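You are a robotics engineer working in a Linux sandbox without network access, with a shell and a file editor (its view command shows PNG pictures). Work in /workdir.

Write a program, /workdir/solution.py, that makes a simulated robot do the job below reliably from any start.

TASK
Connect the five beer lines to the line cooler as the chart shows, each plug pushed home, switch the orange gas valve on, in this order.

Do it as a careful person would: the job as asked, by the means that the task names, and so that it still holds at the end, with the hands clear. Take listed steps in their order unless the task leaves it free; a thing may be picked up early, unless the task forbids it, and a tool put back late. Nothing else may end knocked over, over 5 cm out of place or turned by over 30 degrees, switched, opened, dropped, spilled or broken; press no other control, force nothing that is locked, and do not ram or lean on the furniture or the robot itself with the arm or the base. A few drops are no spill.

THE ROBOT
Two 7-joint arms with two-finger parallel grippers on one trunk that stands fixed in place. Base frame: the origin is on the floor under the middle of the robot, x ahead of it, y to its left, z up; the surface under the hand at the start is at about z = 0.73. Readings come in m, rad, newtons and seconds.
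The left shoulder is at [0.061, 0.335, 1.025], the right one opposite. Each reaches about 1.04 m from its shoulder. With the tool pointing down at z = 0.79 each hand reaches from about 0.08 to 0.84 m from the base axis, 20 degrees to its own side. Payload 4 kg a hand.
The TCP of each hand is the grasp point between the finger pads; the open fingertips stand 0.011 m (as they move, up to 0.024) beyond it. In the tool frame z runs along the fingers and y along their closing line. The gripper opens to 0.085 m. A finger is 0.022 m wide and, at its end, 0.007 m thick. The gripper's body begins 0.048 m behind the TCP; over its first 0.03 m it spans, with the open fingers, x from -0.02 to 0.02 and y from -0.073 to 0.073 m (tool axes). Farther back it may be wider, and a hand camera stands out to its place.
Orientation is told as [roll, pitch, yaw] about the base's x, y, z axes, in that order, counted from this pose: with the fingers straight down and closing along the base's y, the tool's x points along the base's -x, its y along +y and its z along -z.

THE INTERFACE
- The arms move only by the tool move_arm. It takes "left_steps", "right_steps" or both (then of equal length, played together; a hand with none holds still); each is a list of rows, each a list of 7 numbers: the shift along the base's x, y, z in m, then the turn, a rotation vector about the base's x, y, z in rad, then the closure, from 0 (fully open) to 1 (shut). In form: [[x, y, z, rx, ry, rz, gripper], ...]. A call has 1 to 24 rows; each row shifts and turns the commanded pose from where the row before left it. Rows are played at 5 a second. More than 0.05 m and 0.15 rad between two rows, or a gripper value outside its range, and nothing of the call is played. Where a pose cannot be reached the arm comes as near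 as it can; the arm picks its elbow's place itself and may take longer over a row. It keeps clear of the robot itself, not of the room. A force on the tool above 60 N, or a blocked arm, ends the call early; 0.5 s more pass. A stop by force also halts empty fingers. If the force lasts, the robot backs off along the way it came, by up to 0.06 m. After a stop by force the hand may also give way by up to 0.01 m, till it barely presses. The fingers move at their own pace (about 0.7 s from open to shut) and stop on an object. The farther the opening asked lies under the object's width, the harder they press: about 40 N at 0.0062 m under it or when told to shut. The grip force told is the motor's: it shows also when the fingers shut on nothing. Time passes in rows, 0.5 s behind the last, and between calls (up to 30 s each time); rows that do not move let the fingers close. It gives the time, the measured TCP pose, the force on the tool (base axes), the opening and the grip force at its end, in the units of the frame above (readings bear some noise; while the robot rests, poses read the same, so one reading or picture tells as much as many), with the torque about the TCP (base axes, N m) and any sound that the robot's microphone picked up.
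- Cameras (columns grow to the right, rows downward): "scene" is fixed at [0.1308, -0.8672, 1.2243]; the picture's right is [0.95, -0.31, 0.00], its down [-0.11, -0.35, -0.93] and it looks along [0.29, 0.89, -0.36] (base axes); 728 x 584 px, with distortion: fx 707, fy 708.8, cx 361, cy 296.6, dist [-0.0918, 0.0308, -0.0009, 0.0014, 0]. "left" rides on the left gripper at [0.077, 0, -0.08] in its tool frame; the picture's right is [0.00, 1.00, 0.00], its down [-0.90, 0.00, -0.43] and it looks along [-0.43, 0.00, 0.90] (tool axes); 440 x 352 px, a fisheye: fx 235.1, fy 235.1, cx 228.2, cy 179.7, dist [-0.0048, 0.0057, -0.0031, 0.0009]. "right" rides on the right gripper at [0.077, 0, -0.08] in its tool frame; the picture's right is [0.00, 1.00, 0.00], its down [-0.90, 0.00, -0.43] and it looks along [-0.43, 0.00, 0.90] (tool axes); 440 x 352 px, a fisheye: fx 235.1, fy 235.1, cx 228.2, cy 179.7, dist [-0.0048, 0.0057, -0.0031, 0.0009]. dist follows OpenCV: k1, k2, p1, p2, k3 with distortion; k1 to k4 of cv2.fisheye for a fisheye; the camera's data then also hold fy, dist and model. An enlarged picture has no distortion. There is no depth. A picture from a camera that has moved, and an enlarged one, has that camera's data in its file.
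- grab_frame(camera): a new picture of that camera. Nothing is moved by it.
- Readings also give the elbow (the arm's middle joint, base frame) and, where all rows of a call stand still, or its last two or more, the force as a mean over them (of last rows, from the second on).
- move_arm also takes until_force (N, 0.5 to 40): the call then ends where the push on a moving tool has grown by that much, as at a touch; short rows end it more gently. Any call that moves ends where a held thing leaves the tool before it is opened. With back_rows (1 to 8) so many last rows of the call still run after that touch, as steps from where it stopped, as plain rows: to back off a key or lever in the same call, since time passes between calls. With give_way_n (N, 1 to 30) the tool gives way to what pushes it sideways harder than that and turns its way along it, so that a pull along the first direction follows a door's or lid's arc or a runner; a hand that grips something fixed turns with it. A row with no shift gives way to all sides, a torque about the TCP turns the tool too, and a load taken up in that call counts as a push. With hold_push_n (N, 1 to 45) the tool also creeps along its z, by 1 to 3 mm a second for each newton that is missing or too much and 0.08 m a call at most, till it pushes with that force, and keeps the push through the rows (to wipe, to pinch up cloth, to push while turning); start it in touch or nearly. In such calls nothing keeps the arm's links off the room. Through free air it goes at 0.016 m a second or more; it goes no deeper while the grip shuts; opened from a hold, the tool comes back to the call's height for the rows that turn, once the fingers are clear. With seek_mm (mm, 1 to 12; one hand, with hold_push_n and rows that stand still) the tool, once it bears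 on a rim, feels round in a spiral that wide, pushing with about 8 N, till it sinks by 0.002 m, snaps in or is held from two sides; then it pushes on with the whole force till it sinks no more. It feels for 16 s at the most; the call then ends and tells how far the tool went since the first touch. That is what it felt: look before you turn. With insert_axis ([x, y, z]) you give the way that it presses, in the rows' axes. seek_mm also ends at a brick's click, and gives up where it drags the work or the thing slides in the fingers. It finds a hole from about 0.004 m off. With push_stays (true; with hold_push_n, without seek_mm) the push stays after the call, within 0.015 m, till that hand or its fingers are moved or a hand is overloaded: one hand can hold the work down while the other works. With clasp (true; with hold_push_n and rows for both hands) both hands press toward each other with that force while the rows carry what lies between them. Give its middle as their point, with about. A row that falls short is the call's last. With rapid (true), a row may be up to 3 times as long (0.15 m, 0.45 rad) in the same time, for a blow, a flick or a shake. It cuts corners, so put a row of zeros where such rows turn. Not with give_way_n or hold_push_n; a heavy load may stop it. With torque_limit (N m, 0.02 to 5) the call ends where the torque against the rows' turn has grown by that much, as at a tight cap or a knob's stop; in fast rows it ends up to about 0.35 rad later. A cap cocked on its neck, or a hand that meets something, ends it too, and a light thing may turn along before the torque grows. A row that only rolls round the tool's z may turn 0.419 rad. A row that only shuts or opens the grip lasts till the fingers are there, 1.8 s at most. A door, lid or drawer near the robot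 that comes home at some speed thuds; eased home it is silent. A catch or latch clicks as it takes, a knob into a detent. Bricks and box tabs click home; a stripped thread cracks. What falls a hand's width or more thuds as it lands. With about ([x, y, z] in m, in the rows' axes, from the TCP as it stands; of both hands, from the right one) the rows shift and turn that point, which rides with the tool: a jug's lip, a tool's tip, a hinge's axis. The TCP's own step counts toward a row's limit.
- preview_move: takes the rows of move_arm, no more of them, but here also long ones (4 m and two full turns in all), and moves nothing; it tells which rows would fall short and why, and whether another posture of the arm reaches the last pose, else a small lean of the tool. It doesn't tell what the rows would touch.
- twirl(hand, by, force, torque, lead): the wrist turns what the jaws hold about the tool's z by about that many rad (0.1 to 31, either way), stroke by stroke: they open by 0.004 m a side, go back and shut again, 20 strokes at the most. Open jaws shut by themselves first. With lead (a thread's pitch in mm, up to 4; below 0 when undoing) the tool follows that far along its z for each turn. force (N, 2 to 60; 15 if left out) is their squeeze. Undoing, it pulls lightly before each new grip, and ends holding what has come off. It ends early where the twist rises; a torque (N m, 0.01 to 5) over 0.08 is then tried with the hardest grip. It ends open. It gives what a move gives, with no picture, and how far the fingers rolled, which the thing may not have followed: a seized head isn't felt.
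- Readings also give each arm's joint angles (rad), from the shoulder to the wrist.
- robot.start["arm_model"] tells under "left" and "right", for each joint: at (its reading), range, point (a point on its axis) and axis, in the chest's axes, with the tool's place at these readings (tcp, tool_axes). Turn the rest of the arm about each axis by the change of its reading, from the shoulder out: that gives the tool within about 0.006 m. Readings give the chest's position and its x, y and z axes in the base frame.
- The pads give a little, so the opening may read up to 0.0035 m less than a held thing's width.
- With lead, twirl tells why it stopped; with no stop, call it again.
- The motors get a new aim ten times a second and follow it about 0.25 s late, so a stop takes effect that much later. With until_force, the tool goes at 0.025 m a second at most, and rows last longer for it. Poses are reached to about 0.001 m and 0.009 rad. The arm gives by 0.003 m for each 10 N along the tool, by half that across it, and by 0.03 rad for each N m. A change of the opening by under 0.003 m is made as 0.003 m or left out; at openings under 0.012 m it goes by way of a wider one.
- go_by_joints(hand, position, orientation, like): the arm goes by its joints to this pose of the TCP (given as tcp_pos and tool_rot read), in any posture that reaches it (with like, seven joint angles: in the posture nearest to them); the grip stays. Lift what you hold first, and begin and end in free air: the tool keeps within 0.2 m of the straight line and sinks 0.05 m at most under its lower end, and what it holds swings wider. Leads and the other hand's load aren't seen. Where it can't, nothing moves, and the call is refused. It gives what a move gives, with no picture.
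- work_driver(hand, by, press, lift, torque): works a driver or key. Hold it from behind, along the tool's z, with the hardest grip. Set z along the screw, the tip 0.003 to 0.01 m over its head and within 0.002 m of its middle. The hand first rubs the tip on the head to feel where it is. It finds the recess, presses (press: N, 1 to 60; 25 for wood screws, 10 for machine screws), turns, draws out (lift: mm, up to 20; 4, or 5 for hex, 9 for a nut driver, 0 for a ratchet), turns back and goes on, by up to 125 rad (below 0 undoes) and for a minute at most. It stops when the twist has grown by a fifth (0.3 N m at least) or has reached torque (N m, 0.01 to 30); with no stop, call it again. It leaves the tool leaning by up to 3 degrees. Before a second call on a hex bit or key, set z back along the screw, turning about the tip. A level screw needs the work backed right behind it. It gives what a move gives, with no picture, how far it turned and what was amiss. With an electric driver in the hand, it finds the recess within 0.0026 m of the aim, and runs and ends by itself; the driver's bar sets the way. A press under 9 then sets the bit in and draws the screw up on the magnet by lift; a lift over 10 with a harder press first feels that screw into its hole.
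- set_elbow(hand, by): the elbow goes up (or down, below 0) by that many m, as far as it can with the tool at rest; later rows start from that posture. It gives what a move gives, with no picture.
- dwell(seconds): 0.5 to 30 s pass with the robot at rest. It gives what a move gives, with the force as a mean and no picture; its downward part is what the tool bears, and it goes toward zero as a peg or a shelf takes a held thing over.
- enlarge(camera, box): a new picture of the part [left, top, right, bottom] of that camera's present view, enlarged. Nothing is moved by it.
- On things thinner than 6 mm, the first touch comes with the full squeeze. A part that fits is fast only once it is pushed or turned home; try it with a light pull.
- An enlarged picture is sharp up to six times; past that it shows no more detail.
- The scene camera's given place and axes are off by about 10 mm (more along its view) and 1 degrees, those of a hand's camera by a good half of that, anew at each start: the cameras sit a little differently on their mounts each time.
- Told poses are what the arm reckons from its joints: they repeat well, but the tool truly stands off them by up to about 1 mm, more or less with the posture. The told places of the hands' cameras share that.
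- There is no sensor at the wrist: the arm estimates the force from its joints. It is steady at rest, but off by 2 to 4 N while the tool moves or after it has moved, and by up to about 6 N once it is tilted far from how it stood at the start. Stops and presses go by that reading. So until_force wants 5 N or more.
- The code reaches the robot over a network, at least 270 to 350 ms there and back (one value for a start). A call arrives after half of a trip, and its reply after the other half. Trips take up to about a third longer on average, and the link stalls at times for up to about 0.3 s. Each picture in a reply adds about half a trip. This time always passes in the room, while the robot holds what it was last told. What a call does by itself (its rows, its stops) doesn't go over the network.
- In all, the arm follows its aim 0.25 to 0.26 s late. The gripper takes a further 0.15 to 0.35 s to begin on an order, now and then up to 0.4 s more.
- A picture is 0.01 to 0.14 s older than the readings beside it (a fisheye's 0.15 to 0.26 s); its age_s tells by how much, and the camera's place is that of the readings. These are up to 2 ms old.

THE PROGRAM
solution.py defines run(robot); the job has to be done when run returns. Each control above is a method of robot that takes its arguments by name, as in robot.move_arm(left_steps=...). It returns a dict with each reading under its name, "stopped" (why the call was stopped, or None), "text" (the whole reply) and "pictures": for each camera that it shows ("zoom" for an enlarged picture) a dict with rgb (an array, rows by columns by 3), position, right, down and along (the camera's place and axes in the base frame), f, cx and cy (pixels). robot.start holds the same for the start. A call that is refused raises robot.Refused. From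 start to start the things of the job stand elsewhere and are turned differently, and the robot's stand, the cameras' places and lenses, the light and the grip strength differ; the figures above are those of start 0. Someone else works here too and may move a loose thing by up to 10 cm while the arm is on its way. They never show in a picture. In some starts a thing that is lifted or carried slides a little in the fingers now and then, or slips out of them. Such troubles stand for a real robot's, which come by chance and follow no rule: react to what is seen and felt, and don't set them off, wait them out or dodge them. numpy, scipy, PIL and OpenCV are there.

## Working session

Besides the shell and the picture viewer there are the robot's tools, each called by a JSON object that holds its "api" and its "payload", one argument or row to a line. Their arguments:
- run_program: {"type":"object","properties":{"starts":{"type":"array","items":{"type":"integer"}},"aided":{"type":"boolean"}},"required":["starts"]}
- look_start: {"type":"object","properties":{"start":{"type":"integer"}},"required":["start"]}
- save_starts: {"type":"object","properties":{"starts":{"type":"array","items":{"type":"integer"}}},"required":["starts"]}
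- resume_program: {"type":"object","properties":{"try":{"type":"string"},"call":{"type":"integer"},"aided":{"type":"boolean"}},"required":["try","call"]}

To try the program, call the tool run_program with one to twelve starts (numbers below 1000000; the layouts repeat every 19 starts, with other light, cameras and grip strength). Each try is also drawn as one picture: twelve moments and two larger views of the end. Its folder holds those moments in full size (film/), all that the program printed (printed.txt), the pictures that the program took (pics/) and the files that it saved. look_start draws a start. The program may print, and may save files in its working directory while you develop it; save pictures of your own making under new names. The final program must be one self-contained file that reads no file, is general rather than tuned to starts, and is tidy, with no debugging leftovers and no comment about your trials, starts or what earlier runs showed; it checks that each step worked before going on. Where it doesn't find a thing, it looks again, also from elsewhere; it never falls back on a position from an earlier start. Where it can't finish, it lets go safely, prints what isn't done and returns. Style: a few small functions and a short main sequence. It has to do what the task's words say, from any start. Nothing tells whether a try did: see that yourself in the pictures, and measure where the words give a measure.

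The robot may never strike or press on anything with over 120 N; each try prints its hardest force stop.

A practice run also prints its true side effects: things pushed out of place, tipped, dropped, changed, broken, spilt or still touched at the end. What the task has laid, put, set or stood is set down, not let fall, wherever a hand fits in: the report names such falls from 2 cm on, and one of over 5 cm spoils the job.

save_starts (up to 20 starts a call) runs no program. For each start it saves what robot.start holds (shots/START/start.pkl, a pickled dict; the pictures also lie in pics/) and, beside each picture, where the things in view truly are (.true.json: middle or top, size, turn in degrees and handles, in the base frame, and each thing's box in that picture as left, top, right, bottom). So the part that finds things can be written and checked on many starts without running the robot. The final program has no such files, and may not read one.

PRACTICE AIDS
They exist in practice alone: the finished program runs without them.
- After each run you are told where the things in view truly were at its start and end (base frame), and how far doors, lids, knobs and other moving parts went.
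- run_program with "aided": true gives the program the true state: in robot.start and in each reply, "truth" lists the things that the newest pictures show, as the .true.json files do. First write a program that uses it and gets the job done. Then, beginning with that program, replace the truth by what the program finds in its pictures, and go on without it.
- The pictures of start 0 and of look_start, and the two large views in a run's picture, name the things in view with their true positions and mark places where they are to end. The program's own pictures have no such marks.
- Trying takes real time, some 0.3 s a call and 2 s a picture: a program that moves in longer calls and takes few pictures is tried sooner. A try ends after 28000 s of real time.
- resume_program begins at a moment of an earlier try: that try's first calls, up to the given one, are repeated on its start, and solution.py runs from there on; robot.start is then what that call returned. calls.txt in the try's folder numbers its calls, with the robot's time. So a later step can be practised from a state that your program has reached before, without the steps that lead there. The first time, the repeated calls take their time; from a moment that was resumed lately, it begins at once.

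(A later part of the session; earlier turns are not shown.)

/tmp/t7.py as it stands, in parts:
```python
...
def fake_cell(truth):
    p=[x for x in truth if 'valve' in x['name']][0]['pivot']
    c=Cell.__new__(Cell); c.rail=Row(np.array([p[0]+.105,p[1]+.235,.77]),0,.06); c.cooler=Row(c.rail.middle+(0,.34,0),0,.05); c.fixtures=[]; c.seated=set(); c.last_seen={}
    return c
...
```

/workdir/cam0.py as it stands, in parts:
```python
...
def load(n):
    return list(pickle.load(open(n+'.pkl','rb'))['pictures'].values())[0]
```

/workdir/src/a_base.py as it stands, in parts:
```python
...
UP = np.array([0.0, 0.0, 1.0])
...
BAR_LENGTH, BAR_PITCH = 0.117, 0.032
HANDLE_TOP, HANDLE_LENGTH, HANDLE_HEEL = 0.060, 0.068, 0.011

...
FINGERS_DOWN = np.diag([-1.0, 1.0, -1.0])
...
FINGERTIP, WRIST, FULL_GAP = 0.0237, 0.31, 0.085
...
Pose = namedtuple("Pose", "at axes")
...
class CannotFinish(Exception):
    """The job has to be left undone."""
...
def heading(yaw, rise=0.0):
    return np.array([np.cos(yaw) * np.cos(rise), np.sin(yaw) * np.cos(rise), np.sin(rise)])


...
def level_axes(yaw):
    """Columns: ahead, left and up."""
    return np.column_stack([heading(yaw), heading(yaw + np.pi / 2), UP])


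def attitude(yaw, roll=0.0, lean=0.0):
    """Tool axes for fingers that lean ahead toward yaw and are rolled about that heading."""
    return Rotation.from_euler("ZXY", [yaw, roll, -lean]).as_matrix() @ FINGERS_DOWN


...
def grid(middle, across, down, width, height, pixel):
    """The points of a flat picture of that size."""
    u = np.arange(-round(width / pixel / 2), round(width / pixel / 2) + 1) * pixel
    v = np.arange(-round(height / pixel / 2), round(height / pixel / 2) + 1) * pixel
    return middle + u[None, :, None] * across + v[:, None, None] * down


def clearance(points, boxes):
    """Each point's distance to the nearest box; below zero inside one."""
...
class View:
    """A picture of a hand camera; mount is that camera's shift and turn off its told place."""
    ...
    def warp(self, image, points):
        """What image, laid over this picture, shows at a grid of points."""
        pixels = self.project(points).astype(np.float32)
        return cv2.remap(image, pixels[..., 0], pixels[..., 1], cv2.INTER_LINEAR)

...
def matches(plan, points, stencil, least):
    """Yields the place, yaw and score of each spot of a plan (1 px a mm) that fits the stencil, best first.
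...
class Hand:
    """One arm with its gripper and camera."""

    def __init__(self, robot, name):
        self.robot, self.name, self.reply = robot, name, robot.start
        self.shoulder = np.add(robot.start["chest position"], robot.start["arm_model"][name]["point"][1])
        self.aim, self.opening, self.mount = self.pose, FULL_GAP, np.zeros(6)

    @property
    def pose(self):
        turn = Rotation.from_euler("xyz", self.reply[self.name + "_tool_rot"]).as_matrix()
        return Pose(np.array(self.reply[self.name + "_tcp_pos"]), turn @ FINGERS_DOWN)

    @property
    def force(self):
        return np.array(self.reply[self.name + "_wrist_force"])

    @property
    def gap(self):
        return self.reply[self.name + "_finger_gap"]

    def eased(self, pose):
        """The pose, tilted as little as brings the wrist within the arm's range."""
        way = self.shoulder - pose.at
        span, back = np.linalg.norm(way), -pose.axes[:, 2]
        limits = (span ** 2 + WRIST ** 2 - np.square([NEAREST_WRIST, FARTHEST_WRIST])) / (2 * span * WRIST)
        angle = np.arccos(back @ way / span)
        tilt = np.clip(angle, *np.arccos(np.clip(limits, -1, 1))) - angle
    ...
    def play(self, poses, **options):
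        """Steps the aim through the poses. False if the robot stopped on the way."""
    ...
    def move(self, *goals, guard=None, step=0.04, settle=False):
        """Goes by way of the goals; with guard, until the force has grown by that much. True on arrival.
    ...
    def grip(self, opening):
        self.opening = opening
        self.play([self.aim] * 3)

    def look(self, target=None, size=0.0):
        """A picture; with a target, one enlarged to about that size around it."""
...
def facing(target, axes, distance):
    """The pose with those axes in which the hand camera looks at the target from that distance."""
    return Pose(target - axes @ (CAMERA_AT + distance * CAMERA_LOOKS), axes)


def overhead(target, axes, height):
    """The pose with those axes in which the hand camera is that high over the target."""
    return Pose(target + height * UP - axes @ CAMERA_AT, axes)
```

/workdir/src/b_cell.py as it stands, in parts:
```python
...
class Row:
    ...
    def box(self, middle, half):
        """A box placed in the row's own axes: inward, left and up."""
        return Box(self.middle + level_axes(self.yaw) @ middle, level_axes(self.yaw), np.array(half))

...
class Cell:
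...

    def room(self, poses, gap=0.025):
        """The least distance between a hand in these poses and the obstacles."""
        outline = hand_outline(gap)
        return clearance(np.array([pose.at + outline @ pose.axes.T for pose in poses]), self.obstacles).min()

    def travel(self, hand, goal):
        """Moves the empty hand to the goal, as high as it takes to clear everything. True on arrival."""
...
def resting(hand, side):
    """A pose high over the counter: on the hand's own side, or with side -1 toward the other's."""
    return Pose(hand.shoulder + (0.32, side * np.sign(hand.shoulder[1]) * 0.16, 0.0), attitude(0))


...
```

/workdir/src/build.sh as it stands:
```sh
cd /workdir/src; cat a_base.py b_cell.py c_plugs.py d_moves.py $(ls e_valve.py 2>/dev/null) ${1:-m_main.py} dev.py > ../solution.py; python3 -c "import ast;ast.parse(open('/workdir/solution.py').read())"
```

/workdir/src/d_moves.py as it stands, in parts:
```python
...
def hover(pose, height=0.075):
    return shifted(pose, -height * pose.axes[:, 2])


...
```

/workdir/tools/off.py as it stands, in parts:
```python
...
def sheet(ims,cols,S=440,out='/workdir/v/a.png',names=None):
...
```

View /workdir/v/a.png

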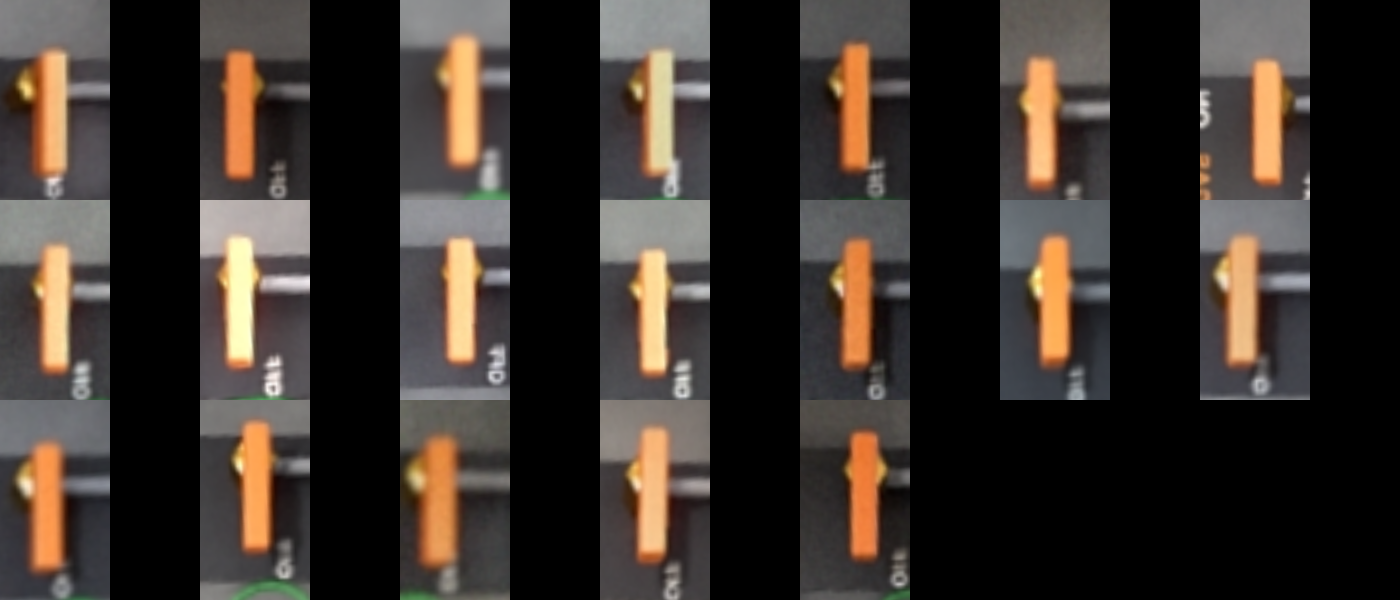

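```bash
cd /workdir; cat > src/e_valve.py <<'E'


# ---------------------------------------------------------------- the gas valve

Valve = namedtuple("Valve", "pivot yaw")
HANDLE_STENCIL = ((-32, 32, (0, 3, 6), 1.0), (-32, 32, (14, 18), -0.6), (40, 46, (0, 3, 6), -0.4),
                  (-46, -40, (0, 3, 6), -0.4))


def warmth(view):
    """For each pixel, from 0 to 1, how surely it is orange or brass, also where glare has bleached it."""
    red, green, blue = np.moveaxis(view.rgb, -1, 0)
    warm = np.minimum(red - blue, 5 * (green - blue))
    return np.clip((warm - 0.12 * red - 12) / 20, 0, 1) * (red > 0.85 * green)


def spot_handle(cell, view):
    """The middle and the yaw (either way along it) of the top of the orange handle, or None."""
    def misses(values):
        inside = (HANDLE_LENGTH / 2, HANDLE_WIDTH / 2) - np.abs((places - values[:2]) @ level_axes(values[2])[:2, :2])
        return np.clip(0.5 + inside.min(1) / 0.004, 0, 1) - seen

    plan, points = view.plan(warmth(view), cell.counter + HANDLE_TOP)
    for at, yaw, _ in matches(plan, points, HANDLE_STENCIL, 0.7):
        if clearance(at, cell.units) > 0.03:
            near = np.linalg.norm(points - at, axis=-1) < 0.045
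            places, seen = points[near][:, :2], cv2.GaussianBlur(plan, (0, 0), 1.0)[near]
            x, y, yaw = optimize.least_squares(misses, [at[0], at[1], yaw], x_scale=(1, 1, 30)).x
            return np.array([x, y, at[2]]), yaw
    return None


def sight_handle(cell, near, turn=-0.8):
    """The handle as seen from straight above, or None."""
    cell.travel(cell.right, overhead(near, attitude(cell.rail.yaw + turn, lean=-0.15), 0.25))
    return spot_handle(cell, cell.right.look(near, 0.2))


def find_valve(cell):
    """Looks for the handle beside the rail; its pivot is at the end that has the brass post under it."""
    hand, row = cell.right, cell.rail
    for back, side in ((0.1, -0.22), (0.15, -0.35), (0.15, -0.05), (0.05, -0.3), (0.15, 0.15)):
        place = row.middle - back * row.inward + side * row.left
        cell.travel(hand, facing(place, attitude(row.yaw, lean=0.15), 0.3))
        view = hand.look(place, 0.4)
        handle = spot_handle(cell, view)
        handle = handle and sight_handle(cell, handle[0])
        if handle:
            ends = [Valve(handle[0] - (HANDLE_LENGTH / 2 - HANDLE_HEEL) * heading(yaw), yaw)
                    for yaw in (handle[1], handle[1] + np.pi)]
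            posts = [view.warp(warmth(view), grid(end.pivot - 0.042 * UP, row.left, UP, 0.014, 0.02, 0.001)).mean()
                     for end in ends]
            print('POSTS', posts)
            if abs(posts[0] - posts[1]) > 0.1:
                return ends[np.argmax(posts)]
    raise CannotFinish("the gas valve was not found")


def on_handle(cell, yaw):
    """The pose that holds the handle when it points that way."""
    return Pose(cell.valve.pivot + 0.042 * heading(yaw) + (FINGERTIP - 0.013) * UP, attitude(yaw + np.pi))


def switch_on(cell):
    """Turns the handle a quarter turn to the left, toward ON."""
    hand, on = cell.right, cell.valve.yaw + np.pi / 2
    cell.travel(cell.left, resting(cell.left, -1))
    for attempt in range(4):
        handle = sight_handle(cell, cell.valve.pivot + 0.015 * heading(on - np.pi / 4))
        if not handle:
            continue
        left = (on - handle[1] + np.pi / 4) % np.pi - np.pi / 4
        print('LEFT', left)
        if left < 0.04:
            return
        hand.opening = 0.036
        cell.travel(hand, hover(on_handle(cell, on - left), 0.04))
        if hand.move(on_handle(cell, on - left), guard=7):
            hand.grip(0)
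            print('GAP', hand.gap)
            for yaw in np.linspace(on - left, on + 0.06, 17)[1:]:
                hand.play([on_handle(cell, yaw)])
                print(hand.reply['right_ft_torque'])
        hand.grip(0.036)
        hand.move(hover(hand.aim, 0.05), settle=True)
    raise CannotFinish("the gas valve is not on")
E
python3 - <<'E'
import re
p='/workdir/src/a_base.py'; s=open(p).read()
s=s.replace("HANDLE_TOP, HANDLE_LENGTH, HANDLE_HEEL = 0.060, 0.068, 0.011","HANDLE_TOP, HANDLE_LENGTH, HANDLE_WIDTH, HANDLE_HEEL = 0.060, 0.068, 0.014, 0.011")
open(p,'w').write(s)
p='/workdir/src/b_cell.py'; s=open(p).read()
old=s[s.index("    @property\n    def obstacles"):s.index("    def room")]
new='''    @property
    def units(self):
        """The cooler, the rail and the fobs on it."""
        return [self.cooler.box((0.07, 0, 0), (0.07, 0.134, 0.06)), self.rail.box((0.03, 0, 0), (0.03, 0.154, 0.031)),
                self.rail.box((0.03, 0, 0), (0.022, 0.142, 0.148))]

    @property
    def obstacles(self):
        plugs = [s.row.box((-0.018, (2 - s.number) * s.row.pitch, 0), (0.018, 0.008, 0.008)) for s in self.seated]
        return self.units + plugs + self.fixtures

'''
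s=s.replace(old,new); open(p,'w').write(s)
E
python3 - <<'E'
import sys; sys.path.insert(0,'/workdir/tools'); sys.path.insert(0,'/workdir')
from off import *
from t7 import fake_cell
import json,time
for s in (2,8):
    v=view(f'/workdir/runs/007_start{s}/v027'); c=fake_cell(v.d['truth'])
    plan,points=v.plan(warmth(v),.79)
    print(s,[(a,round(y,2),round(sc,2)) for a,y,sc in matches(plan,points,HANDLE_STENCIL,0.4)], spot_handle(c,v))
ims=[]
for s in range(19):
    S=pickle.load(open(f'/workdir/shots/{s}/start.pkl','rb'))
    T=json.load(open(glob.glob(f'/workdir/shots/{s}/pics/*scene.true.json')[0]))['things']
    c=fake_cell(T)
    v=View(S['pictures']['right'],FINGERS_DOWN,np.zeros(6))
    t=time.time()
    plan,points=v.plan(warmth(v),.79); ims.append(plan*255)
    r=spot_handle(c,v)
    p=np.array([x for x in T if 'valve' in x['name']][0]['pivot'])
    print(s,[round(sc,2) for a,y,sc in matches(plan,points,HANDLE_STENCIL,0.4)], r and (np.round(1000*(r[0]-p-(0,.023,0))),round(r[1],3)),round(time.time()-t,1))
sheet(ims,5,280)
E
```

```text
2 [(array([ 0.3697, -0.3088,  0.79  ]), np.float64(-1.62), np.float64(0.91)), (array([0.5547, 0.0102, 0.79  ]), np.float64(-2.09), np.float64(0.62)), (array([ 0.4767, -0.0398,  0.79  ]), np.float64(-1.88), np.float64(0.61)), (array([ 0.5547, -0.2048,  0.79  ]), np.float64(0.52), np.float64(0.6)), (array([0.4747, 0.0112, 0.79  ]), np.float64(-1.88), np.float64(0.59)), (array([ 0.1977, -0.0448,  0.79  ]), np.float64(-1.68), np.float64(0.57)), (array([ 0.4717, -0.0238,  0.79  ]), np.float64(1.88), np.float64(0.54)), (array([ 0.3587, -0.3248,  0.79  ]), np.float64(0.89), np.float64(0.5)), (array([ 0.4777, -0.0108,  0.79  ]), np.float64(1.88), np.float64(0.47)), (array([ 0.5537, -0.0548,  0.79  ]), np.float64(0.58), np.float64(0.46)),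 (array([ 0.3697, -0.3368,  0.79  ]), np.float64(-0.37), np.float64(0.45))] (array([ 0.3697, -0.3106,  0.79  ]), np.float64(-1.588729435780244))
8 [(array([ 0.3695, -0.259 ,  0.79  ]), np.float64(-1.62), np.float64(0.91)), (array([0.4755, 0.063 , 0.79  ]), np.float64(1.68), np.float64(0.73)), (array([0.5625, 0.055 , 0.79  ]), np.float64(0.58), np.float64(0.71)), (array([ 0.5625, -0.154 ,  0.79  ]), np.float64(0.26), np.float64(0.71)), (array([0.5565, 0.063 , 0.79  ]), np.float64(1.05), np.float64(0.7)), (array([ 0.1995, -0.002 ,  0.79  ]), np.float64(-1.68), np.float64(0.64)), (array([ 0.2005, -0.093 ,  0.79  ]), np.float64(-1.41), np.float64(0.57)), (array([0.3355, 0.039 , 0.79  ]), np.float64(-1.47), np.float64(0.55)), (array([0.3065, 0.029 , 0.79  ]), np.float64(-1.26), np.float64(0.53)), (array([ 0.2015, -0.029 ,  0.79  ]), np.float64(-1.2), np.float64(0.52)), (array([ 0.5625, -0.144 ,  0.79  ]), np.float64(-2.51), np.float64(0.52)), (array([ 0.2005, -0.053 ,  0.79  ]), np.float64(1.99), np.float64(0.5)), (array([ 0.3585, -0.274 ,  0.79  ]), np.float64(-2.3), np.float64(0.5)), (array([ 0.2055, -0.549 ,  0.79  ]), np.float64(-1.88), np.float64(0.47)), (array([ 0.3675, -0.287 ,  0.79  ]), np.float64(-0.47), np.float64(0.46)), (array([ 0.1395, -0.464 ,  0.79  ]), np.float64(1.15), np.float64(0.45)), (array([ 0.2045, -0.359 ,  0.79  ]), np.float64(1.94), np.float64(0.43)), (array([0.2025, 0.023 , 0.79  ]), np.float64(-1.99), np.float64(0.42)), (array([ 0.5625, -0.164 ,  0.79  ]), np.float64(0.68), np.float64(0.42)), (array([ 0.3665, -0.233 ,  0.79  ]), np.float64(-1.05), np.float64(0.42)), (array([ 0.1655, -0.557 ,  0.79  ]), np.float64(-0.73), np.float64(0.41))] (array([ 0.3692, -0.2605,  0.79  ]), np.float64(-1.6031738334733086))
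0 [np.float64(0.9), np.float64(0.65), np.float64(0.54), np.float64(0.49), np.float64(0.42), np.float64(0.41)] (array([-3.,  8., 14.]), np.float64(-1.566)) 2.6
1 [np.float64(1.0), np.float64(0.64), np.float64(0.58), np.float64(0.53), np.float64(0.49), np.float64(0.47), np.float64(0.46), np.float64(0.46), np.float64(0.45), np.float64(0.43), np.float64(0.41), np.float64(0.41)] (array([-7.,  8., 14.]), np.float64(-1.566)) 2.2
2 [np.float64(0.98), np.float64(0.6), np.float64(0.58), np.float64(0.55), np.float64(0.49), np.float64(0.48), np.float64(0.48), np.float64(0.46), np.float64(0.46), np.float64(0.44), np.float64(0.44), np.float64(0.43), np.float64(0.42), np.float64(0.41)] (array([ 5.,  2., 14.]), np.float64(-1.589)) 2.7
3 [np.float64(0.96), np.float64(0.6), np.float64(0.57), np.float64(0.52), np.float64(0.51), np.float64(0.51), np.float64(0.5), np.float64(0.47), np.float64(0.46), np.float64(0.45), np.float64(0.45), np.float64(0.45), np.float64(0.44), np.float64(0.43), np.float64(0.43), np.float64(0.43), np.float64(0.42), np.float64(0.41), np.float64(0.41), np.float64(0.4), np.float64(0.4)] (array([-1.,  8., 14.]), np.float64(-1.594)) 2.6
4 [np.float64(0.99), np.float64(0.53), np.float64(0.5), np.float64(0.49), np.float64(0.47), np.float64(0.47), np.float64(0.43), np.float64(0.42), np.float64(0.41), np.float64(0.41)] (array([-1.,  5., 14.]), np.float64(1.57)) 2.2
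5 [np.float64(0.99), np.float64(0.6), np.float64(0.55), np.float64(0.55), np.float64(0.55), np.float64(0.54), np.float64(0.53), np.float64(0.51), np.float64(0.5), np.float64(0.49), np.float64(0.49), np.float64(0.47), np.float64(0.47), np.float64(0.45), np.float64(0.44), np.float64(0.43), np.float64(0.42), np.float64(0.42), np.float64(0.41), np.float64(0.41)] (array([-7., 12., 14.]), np.float64(-1.591)) 3.6
6 [np.float64(0.99), np.float64(0.52), np.float64(0.51), np.float64(0.47), np.float64(0.46), np.float64(0.42), np.float64(0.42), np.float64(0.41), np.float64(0.4), np.float64(0.4)] (array([ 8., 13., 14.]), np.float64(-1.57)) 2.0
7 [np.float64(1.0), np.float64(0.56), np.float64(0.53), np.float64(0.51), np.float64(0.51), np.float64(0.5), np.float64(0.49), np.float64(0.48), np.float64(0.48), np.float64(0.47), np.float64(0.46), np.float64(0.45), np.float64(0.44), np.float64(0.43), np.float64(0.43), np.float64(0.42), np.float64(0.42), np.float64(0.42), np.float64(0.41)] (array([-0.,  6., 14.]), np.float64(-1.567)) 3.0
8 [np.float64(0.93), np.float64(0.59), np.float64(0.57), np.float64(0.51), np.float64(0.51), np.float64(0.5), np.float64(0.49), np.float64(0.48), np.float64(0.48), np.float64(0.46), np.float64(0.46), np.float64(0.45), np.float64(0.45), np.float64(0.45), np.float64(0.45), np.float64(0.43), np.float64(0.43), np.float64(0.43), np.float64(0.42), np.float64(0.41)] (array([-10.,   2.,  14.]), np.float64(-1.578)) 2.9
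9 [np.float64(1.0), np.float64(0.7), np.float64(0.56), np.float64(0.53), np.float64(0.5), np.float64(0.49), np.float64(0.48), np.float64(0.46), np.float64(0.43), np.float64(0.43), np.float64(0.42), np.float64(0.42), np.float64(0.41), np.float64(0.41)] (array([ 4.,  1., 14.]), np.float64(1.57)) 1.9
10 [np.float64(1.0), np.float64(0.55), np.float64(0.51), np.float64(0.5), np.float64(0.45), np.float64(0.45), np.float64(0.44), np.float64(0.43), np.float64(0.43), np.float64(0.43), np.float64(0.43), np.float64(0.42), np.float64(0.41)] (array([-1.,  8., 14.]), np.float64(-1.578)) 3.1
11 [np.float64(0.98), np.float64(0.52), np.float64(0.52), np.float64(0.49), np.float64(0.47), np.float64(0.45), np.float64(0.44), np.float64(0.43), np.float64(0.43), np.float64(0.42), np.float64(0.41)] (array([ 1.,  3., 14.]), np.float64(-1.567)) 3.5
12 [np.float64(0.98), np.float64(0.6), np.float64(0.53), np.float64(0.5), np.float64(0.43), np.float64(0.43), np.float64(0.42), np.float64(0.41), np.float64(0.41), np.float64(0.41)] (array([-0.,  1., 14.]), np.float64(-1.57)) 3.8
13 [np.float64(0.96), np.float64(0.53), np.float64(0.51), np.float64(0.5), np.float64(0.48), np.float64(0.48), np.float64(0.46), np.float64(0.46), np.float64(0.46), np.float64(0.45), np.float64(0.44), np.float64(0.43), np.float64(0.43), np.float64(0.43), np.float64(0.41), np.float64(0.41), np.float64(0.41)] (array([-7.,  1., 14.]), np.float64(1.573)) 4.2
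14 [np.float64(0.94), np.float64(0.57), np.float64(0.5), np.float64(0.49), np.float64(0.49), np.float64(0.46), np.float64(0.45), np.float64(0.43), np.float64(0.41)] (array([-5.,  5., 14.]), np.float64(-1.569)) 2.6
15 [np.float64(0.99), np.float64(0.54), np.float64(0.51), np.float64(0.51), np.float64(0.5), np.float64(0.48), np.float64(0.47), np.float64(0.45), np.float64(0.45), np.float64(0.42), np.float64(0.42), np.float64(0.42), np.float64(0.42), np.float64(0.4)] (array([ 1., -8., 14.]), np.float64(1.569)) 2.8
16 [np.float64(0.84), np.float64(0.61), np.float64(0.57), np.float64(0.53), np.float64(0.53), np.float64(0.53), np.float64(0.52), np.float64(0.51), np.float64(0.51), np.float64(0.5), np.float64(0.48), np.float64(0.48), np.float64(0.48), np.float64(0.46), np.float64(0.46), np.float64(0.46), np.float64(0.45), np.float64(0.43), np.float64(0.43), np.float64(0.43), np.float64(0.41), np.float64(0.41), np.float64(0.41), np.float64(0.41), np.float64(0.4), np.float64(0.4), np.float64(0.4), np.float64(0.4)] (array([-8.,  0., 14.]), np.float64(-1.57)) 7.6
17 [np.float64(0.94), np.float64(0.66), np.float64(0.57), np.float64(0.57), np.float64(0.55), np.float64(0.53), np.float64(0.52), np.float64(0.51), np.float64(0.51), np.float64(0.51), np.float64(0.5), np.float64(0.5), np.float64(0.5), np.float64(0.49), np.float64(0.49), np.float64(0.49), np.float64(0.49), np.float64(0.47), np.float64(0.47), np.float64(0.47), np.float64(0.47), np.float64(0.46), np.float64(0.46), np.float64(0.46), np.float64(0.45), np.float64(0.44), np.float64(0.44), np.float64(0.44), np.float64(0.44), np.float64(0.44), np.float64(0.43), np.float64(0.43), np.float64(0.43), np.float64(0.42), np.float64(0.42), np.float64(0.42), np.float64(0.42), np.float64(0.41), np.float64(0.41), np.float64(0.41), np.float64(0.41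), np.float64(0.4), np.float64(0.4), np.float64(0.4)] (array([-1., -3., 14.]), np.float64(1.593)) 6.6
18 [np.float64(1.0), np.float64(0.53), np.float64(0.51), np.float64(0.49), np.float64(0.47), np.float64(0.46), np.float64(0.45), np.float64(0.45), np.float64(0.44), np.float64(0.41), np.float64(0.41), np.float64(0.4), np.float64(0.4)] (array([ 6., -3., 14.]), np.float64(-1.57)) 2.2
```

View /workdir/v/a.png

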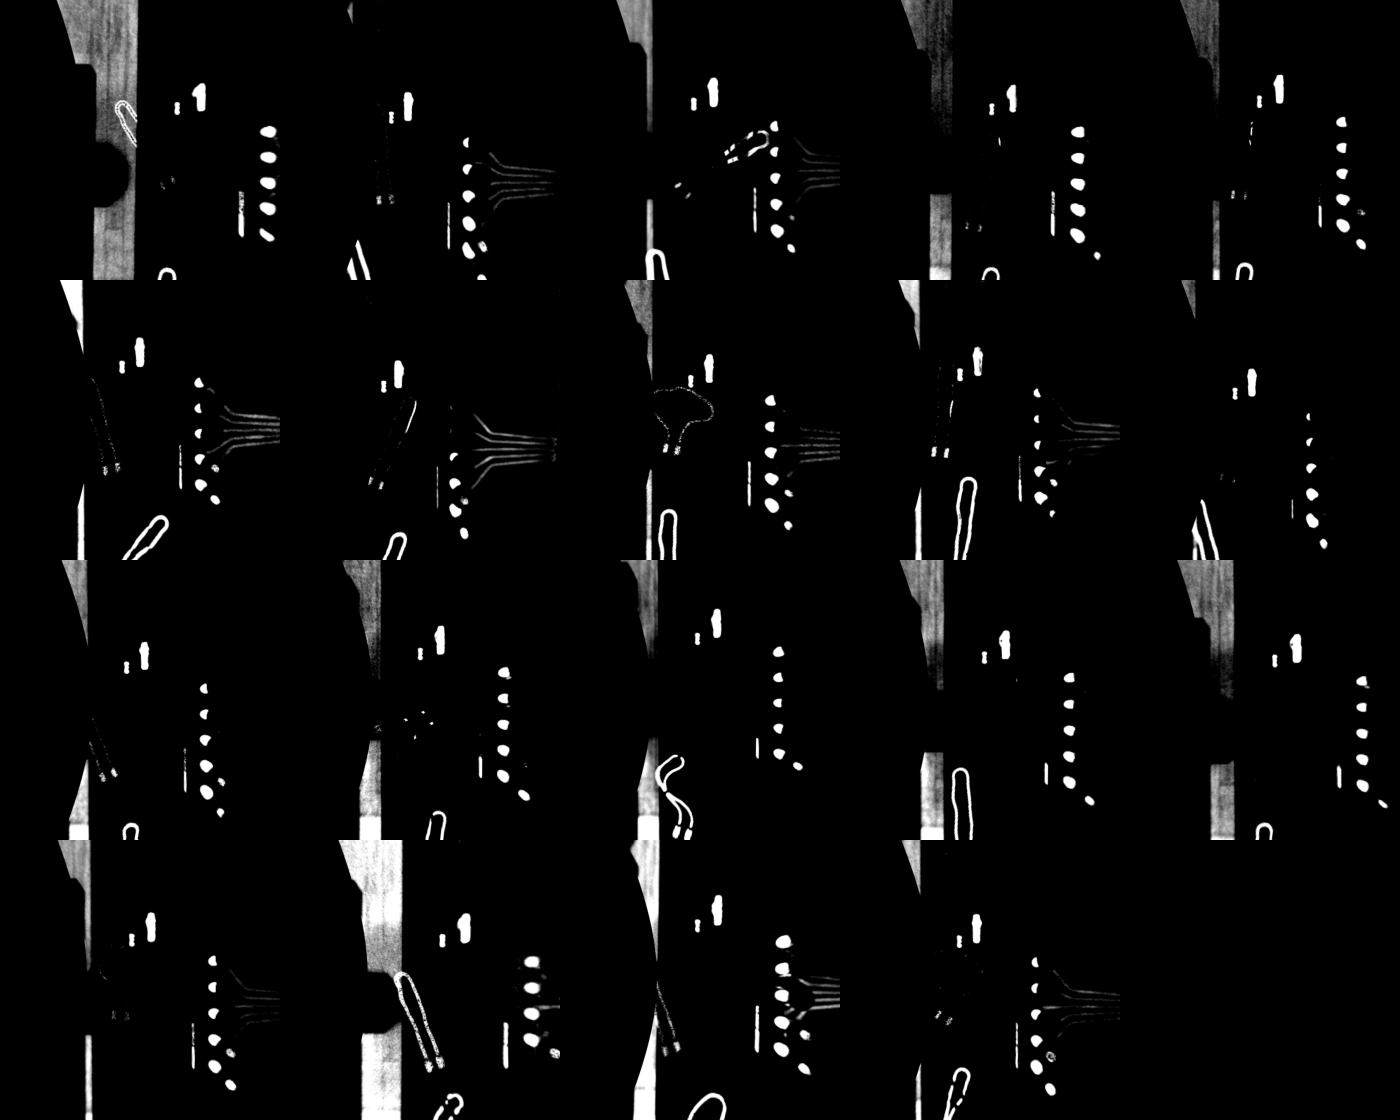

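```bash
cd /workdir/src; sed -i 's/HANDLE_STENCIL, 0.7)/HANDLE_STENCIL, 0.75)/' e_valve.py; sh build.sh
```

```text
(no output)
```

{"api": "run_program", "payload": {
  "starts": [0,8],
  "aided": true
}}

```text
start 0: the program ran to its end; ended at 350 s after 168 calls; force stops 0; side effects: ale line b is still touched; ale line is still touched; picture: runs/010_start0/film.png
truly, at the start (base frame, m): yellow line middle [0.392, 0.254, 0.733]; yellow plug middle [0.349, 0.398, 0.737], turned -154.0 degrees; yellow plug middle [0.382, 0.412, 0.737], turned 28.0 degrees; red line middle [0.312, -0.253, 0.728]; red plug middle [0.38, -0.111, 0.737], turned -34.0 degrees; red plug middle [0.41, -0.131, 0.737], turned -33.0 degrees; blue line middle [0.494, 0.179, 0.734]; blue plug middle [0.509, 0.333, 0.737], turned 166.0 degrees; blue plug middle [0.543, 0.33, 0.737], turned 163.0 degrees; green line middle [0.463, -0.182, 0.733]; green plug middle [0.469, -0.024, 0.739], turned 115.0 degrees; green plug middle [0.511, -0.031, 0.737], turned -4.0 degrees; purple line middle [0.474, 0.11, 0.735]; purple plug middle [0.427, 0.265, 0.737], turned -166.0 degrees; purple plug middle [0.46, 0.262, 0.738], turned -59.0 degrees; orange gas valve middle [0.472, -0.361, 0.784], turned to 0.0 degrees (shut 0.0, open 90.0)
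truly, at the end (base frame, m): yellow line middle [0.392, 0.254, 0.733]; yellow plug middle [0.349, 0.398, 0.737], turned -154.0 degrees; yellow plug middle [0.382, 0.412, 0.737], turned 28.0 degrees; red line middle [0.397, -0.084, 0.762]; red plug middle [0.567, -0.09, 0.77], turned -91.0 degrees; red plug middle [0.438, -0.241, 0.784], turned -143.0 degrees; blue line middle [0.494, 0.179, 0.734]; blue plug middle [0.509, 0.333, 0.738], turned 166.0 degrees; blue plug middle [0.543, 0.33, 0.738], turned 167.0 degrees; green line middle [0.447, -0.062, 0.748]; green plug middle [0.567, -0.21, 0.77], turned -55.0 degrees; purple line middle [0.474, 0.111, 0.736]; purple plug middle [0.427, 0.265, 0.738], turned -165.0 degrees; purple plug middle [0.461, 0.263, 0.738], turned -147.0 degrees; orange gas valve middle [0.472, -0.361, 0.784], turned to 0.0 degrees (shut 0.0, open 90.0); piston middle [0.482, -0.63, 0.787], turned -90.0 degrees
truly, parts that move: orange gas valve turns from 0 (shut) to 90 (open) degrees: 0 at the start, 0 to 0 on the way, 0 at the end
 n8 [ 0.4429 -0.2105  0.7557] [ 1.99 -0.09 -0.03] e [ 0.5 -0.2 -0.2] F [0.3 1.3 0.8] 0.0196 sw 0.31   
   m152 317.1 seize l n1 [ 0.4566 -0.2445  0.7558] [ 1.99 -0.09 -0.03] e [-0.2 -1.2 -0.6] F [-0.5  2.   0.3] 0.0196 sw 0.33   
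   m153 319.0 seize l n3 [ 0.4567 -0.2441  0.7558] [ 1.99 -0.09 -0.03] e [-0.1 -0.8 -0.6] F [-0.4  2.2  0.1] 0.0148 sw 0.33   
  seize -> (True, (-0.036, 0.019))
   m154 321.4 take_plug l n6 [ 0.472  -0.22    0.7633] [ 2.59 -0.09 -0.03] e [ 0.3 -0.2 -0.5] F [0.4 1.1 0.2] 0.0148 sw 0.22   
   m155 322.9 take_plug l n3 [ 0.472  -0.2201  0.7558] [ 2.59 -0.09 -0.03] e [ 0.3 -0.3  0. ] F [0.6 1.4 1. ] 0.0148 sw 0.22   
   m156 324.7 let_go l n3 [ 0.472  -0.2201  0.7558] [ 2.59 -0.09 -0.03] e [ 0.3 -0.3  0. ] F [0.5 1.1 0.5] 0.0244 sw 0.22   
   m157 326.4 let_go l n4 [ 0.4687 -0.2233  0.8055] [ 2.59 -0.09 -0.03] e [ 0.6 -0.3 -0.1] F [ 3.   0.4 -0.3] 0.0244 sw 0.22   
   m158 330.4 find_plug l n15 [ 0.4906 -0.1557  0.9416] [ 1.3   0.   -0.15] e [-0.4  1.  -0. ] F [ 1.   1.2 -0.6] 0.0244 sw 0.54 [ 0.6  0.9 -0.6  0.9  0.4  1.4  0.8]  
  PIC v041_find_plug call 159
  find_plug -> [ 0.4789 -0.2234  0.7373] yaw -61 rise 0.0 err [-0.8 -0.8 -0.7] tilt 90 of 1
   m160 334.6 close_in l n11 [ 0.4694 -0.2262  0.8297] [ 2.07 -0.09 -0.  ] e [-1.1 -0.5 -0.9] F [-0.1 -0.1 -0.9] 0.0244 sw 0.33 [ 0.9  1.1 -0.3  0.7  0.4  1.4 -0. ]  
  PIC v042_close_in call 161
  close_in -> [ 0.4789 -0.2236  0.7373] yaw -61 rise 1.2 err [-0.7 -1.  -0.6] tilt 90 grasp [ 2.07 -0.09 -0.02] False
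   m162 337.4 seize l n4 [ 0.4743 -0.2229  0.7864] [ 2.07 -0.09 -0.02] e [0.7 0.1 0.6] F [1.8 1.  0.3] 0.0192 sw 0.32   
   m163 339.9 seize l n8 [ 0.4758 -0.2218  0.7559] [ 2.07 -0.09 -0.03] e [-0.5  0.5  0. ] F [1.6 1.  1.8] 0.0192 sw 0.31   
   m164 341.7 seize l n3 [ 0.4758 -0.2219  0.7559] [ 2.06 -0.09 -0.03] e [-0.5  0.4  0. ] F [2.4 1.5 1. ] 0.0148 sw 0.32   
  seize -> (True, (0, 0.019))
   m165 345.1 take_plug l n6 [ 0.425  -0.2244  0.7639] [ 2.66 -0.09 -0.03] e [-0.4 -0.4  0. ] F [ 0.8  1.3 -1.2] 0.0148 sw 0.23   
   m166 346.5 take_plug l n3 [ 0.4245 -0.2235  0.7559] [ 2.66 -0.09 -0.03] e [-0.9  0.5  0. ] F [1.6 1.9 0.6] 0.0148 sw 0.23   
   m167 348.4 let_go l n3 [ 0.4245 -0.2236  0.7562] [ 2.66 -0.09 -0.03] e [-0.9  0.4  0.3] F [1.5 1.8 1. ] 0.0244 sw 0.23   
   m168 350.1 let_go l n4 [ 0.422  -0.227   0.8057] [ 2.66 -0.09 -0.03] e [-0.1  0.2  0. ] F [ 0.5  1.9 -1.5] 0.0244 sw 0.23   
FAILED the red line could not be connected

start 8: the program ran to its end; ended at 20 s after 12 calls; force stops 0; side effects: none; picture: runs/010_start8/film.png
truly, at the start (base frame, m): yellow line middle [0.328, 0.184, 0.735]; yellow plug middle [0.296, 0.337, 0.738], turned -44.0 degrees; yellow plug middle [0.315, 0.34, 0.742], turned 1.0 degrees; red line middle [0.273, -0.17, 0.733]; red plug middle [0.242, -0.016, 0.737], turned 20.0 degrees; red plug middle [0.278, -0.012, 0.737], turned -177.0 degrees; blue line middle [0.428, 0.349, 0.733]; blue plug middle [0.472, 0.494, 0.737], turned 163.0 degrees; blue plug middle [0.507, 0.486, 0.737], turned -11.0 degrees; green line middle [0.384, -0.129, 0.733]; green plug middle [0.363, -0.004, 0.737], turned -178.0 degrees; green plug middle [0.398, -0.001, 0.737], turned 9.0 degrees; purple line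 middle [0.333, 0.329, 0.733]; purple plug middle [0.376, 0.481, 0.737], turned 150.0 degrees; purple plug middle [0.409, 0.467, 0.737], turned -18.0 degrees; orange gas valve middle [0.372, -0.261, 0.784], turned to 0.0 degrees (shut 0.0, open 90.0)
truly, at the end (base frame, m): yellow line middle [0.328, 0.184, 0.735]; yellow plug middle [0.296, 0.337, 0.738], turned -44.0 degrees; yellow plug middle [0.315, 0.34, 0.742], turned 1.0 degrees; red line middle [0.273, -0.17, 0.733]; red plug middle [0.242, -0.016, 0.737], turned 20.0 degrees; red plug middle [0.278, -0.012, 0.737], turned -177.0 degrees; blue line middle [0.428, 0.349, 0.733]; blue plug middle [0.472, 0.494, 0.737], turned 163.0 degrees; blue plug middle [0.507, 0.486, 0.737], turned -11.0 degrees; green line middle [0.384, -0.129, 0.733]; green plug middle [0.363, -0.004, 0.737], turned -178.0 degrees; green plug middle [0.398, -0.001, 0.737], turned 9.0 degrees; purple line middle [0.333, 0.329, 0.733]; purple plug middle [0.376, 0.481, 0.737], turned 150.0 degrees; purple plug middle [0.409, 0.467, 0.737], turned -18.0 degrees; orange gas valve middle [0.372, -0.261, 0.784], turned to 0.0 degrees (shut 0.0, open 90.0)
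truly, parts that move: orange gas valve turns from 0 (shut) to 90 (open) degrees: 0 at the start, 0 to 0 on the way, 0 at the end
   m1 2.3 rearrange l n0 [0.3755 0.1733 1.0243] [0. 0. 0.] e [-0.2 -0.1 -0.6] F [1.6 0.  0.4] 0.0853 sw 0.73 [-0.5  0.5 -1.5  1.8  0.6  1.4  2.1]  
   m2 6.0 rearrange r n0 [ 0.3815 -0.1752  1.025 ] [-0.  0. -0.] e [ 0.3 -0.1  0.1] F [ 0.4  1.  -1.8] 0.0853 sw 0.72 [-0.5  0.5 -1.5  1.7  0.6  1.4  2.1]  
   m3 8.1 find_row l n6 [0.3704 0.1601 0.9607] [-0.   -0.    0.42] e [0.4 0.1 0.7] F [ 0.7  0.2 -0.3] 0.0853 sw 0.33   
  PIC v001_find_row call 4
   m5 10.5 find_row l n5 [0.3395 0.0801 0.9603] [0.2  0.   0.42] e [-0.5  0.1  0.3] F [ 1.1  0.1 -1. ] 0.0853 sw 0.43   
  PIC v002_find_row call 6
   m7 13.3 find_row l n7 [0.4199 0.22   0.9596] [-0.15  0.    0.42] e [-0.1  0.  -0.4] F [ 0.4 -1.9 -0.3] 0.0853 sw 0.52   
  PIC v003_find_row call 8
   m9 16.3 find_row l n8 [ 0.4201 -0.0003  0.9595] [-0.01  0.    0.42] e [ 0.1 -0.3 -0.5] F [ 0.2  0.2 -2.3] 0.0853 sw 0.59   
  PIC v004_find_row call 10
   m11 19.6 find_row l n10 [0.4201 0.2995 0.9608] [0.2  0.   0.42] e [ 0.1 -0.5  0.8] F [-0.1 -2.5 -1.8] 0.0853 sw 0.34   
  PIC v005_find_row call 12
FAILED the sockets were not found
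```

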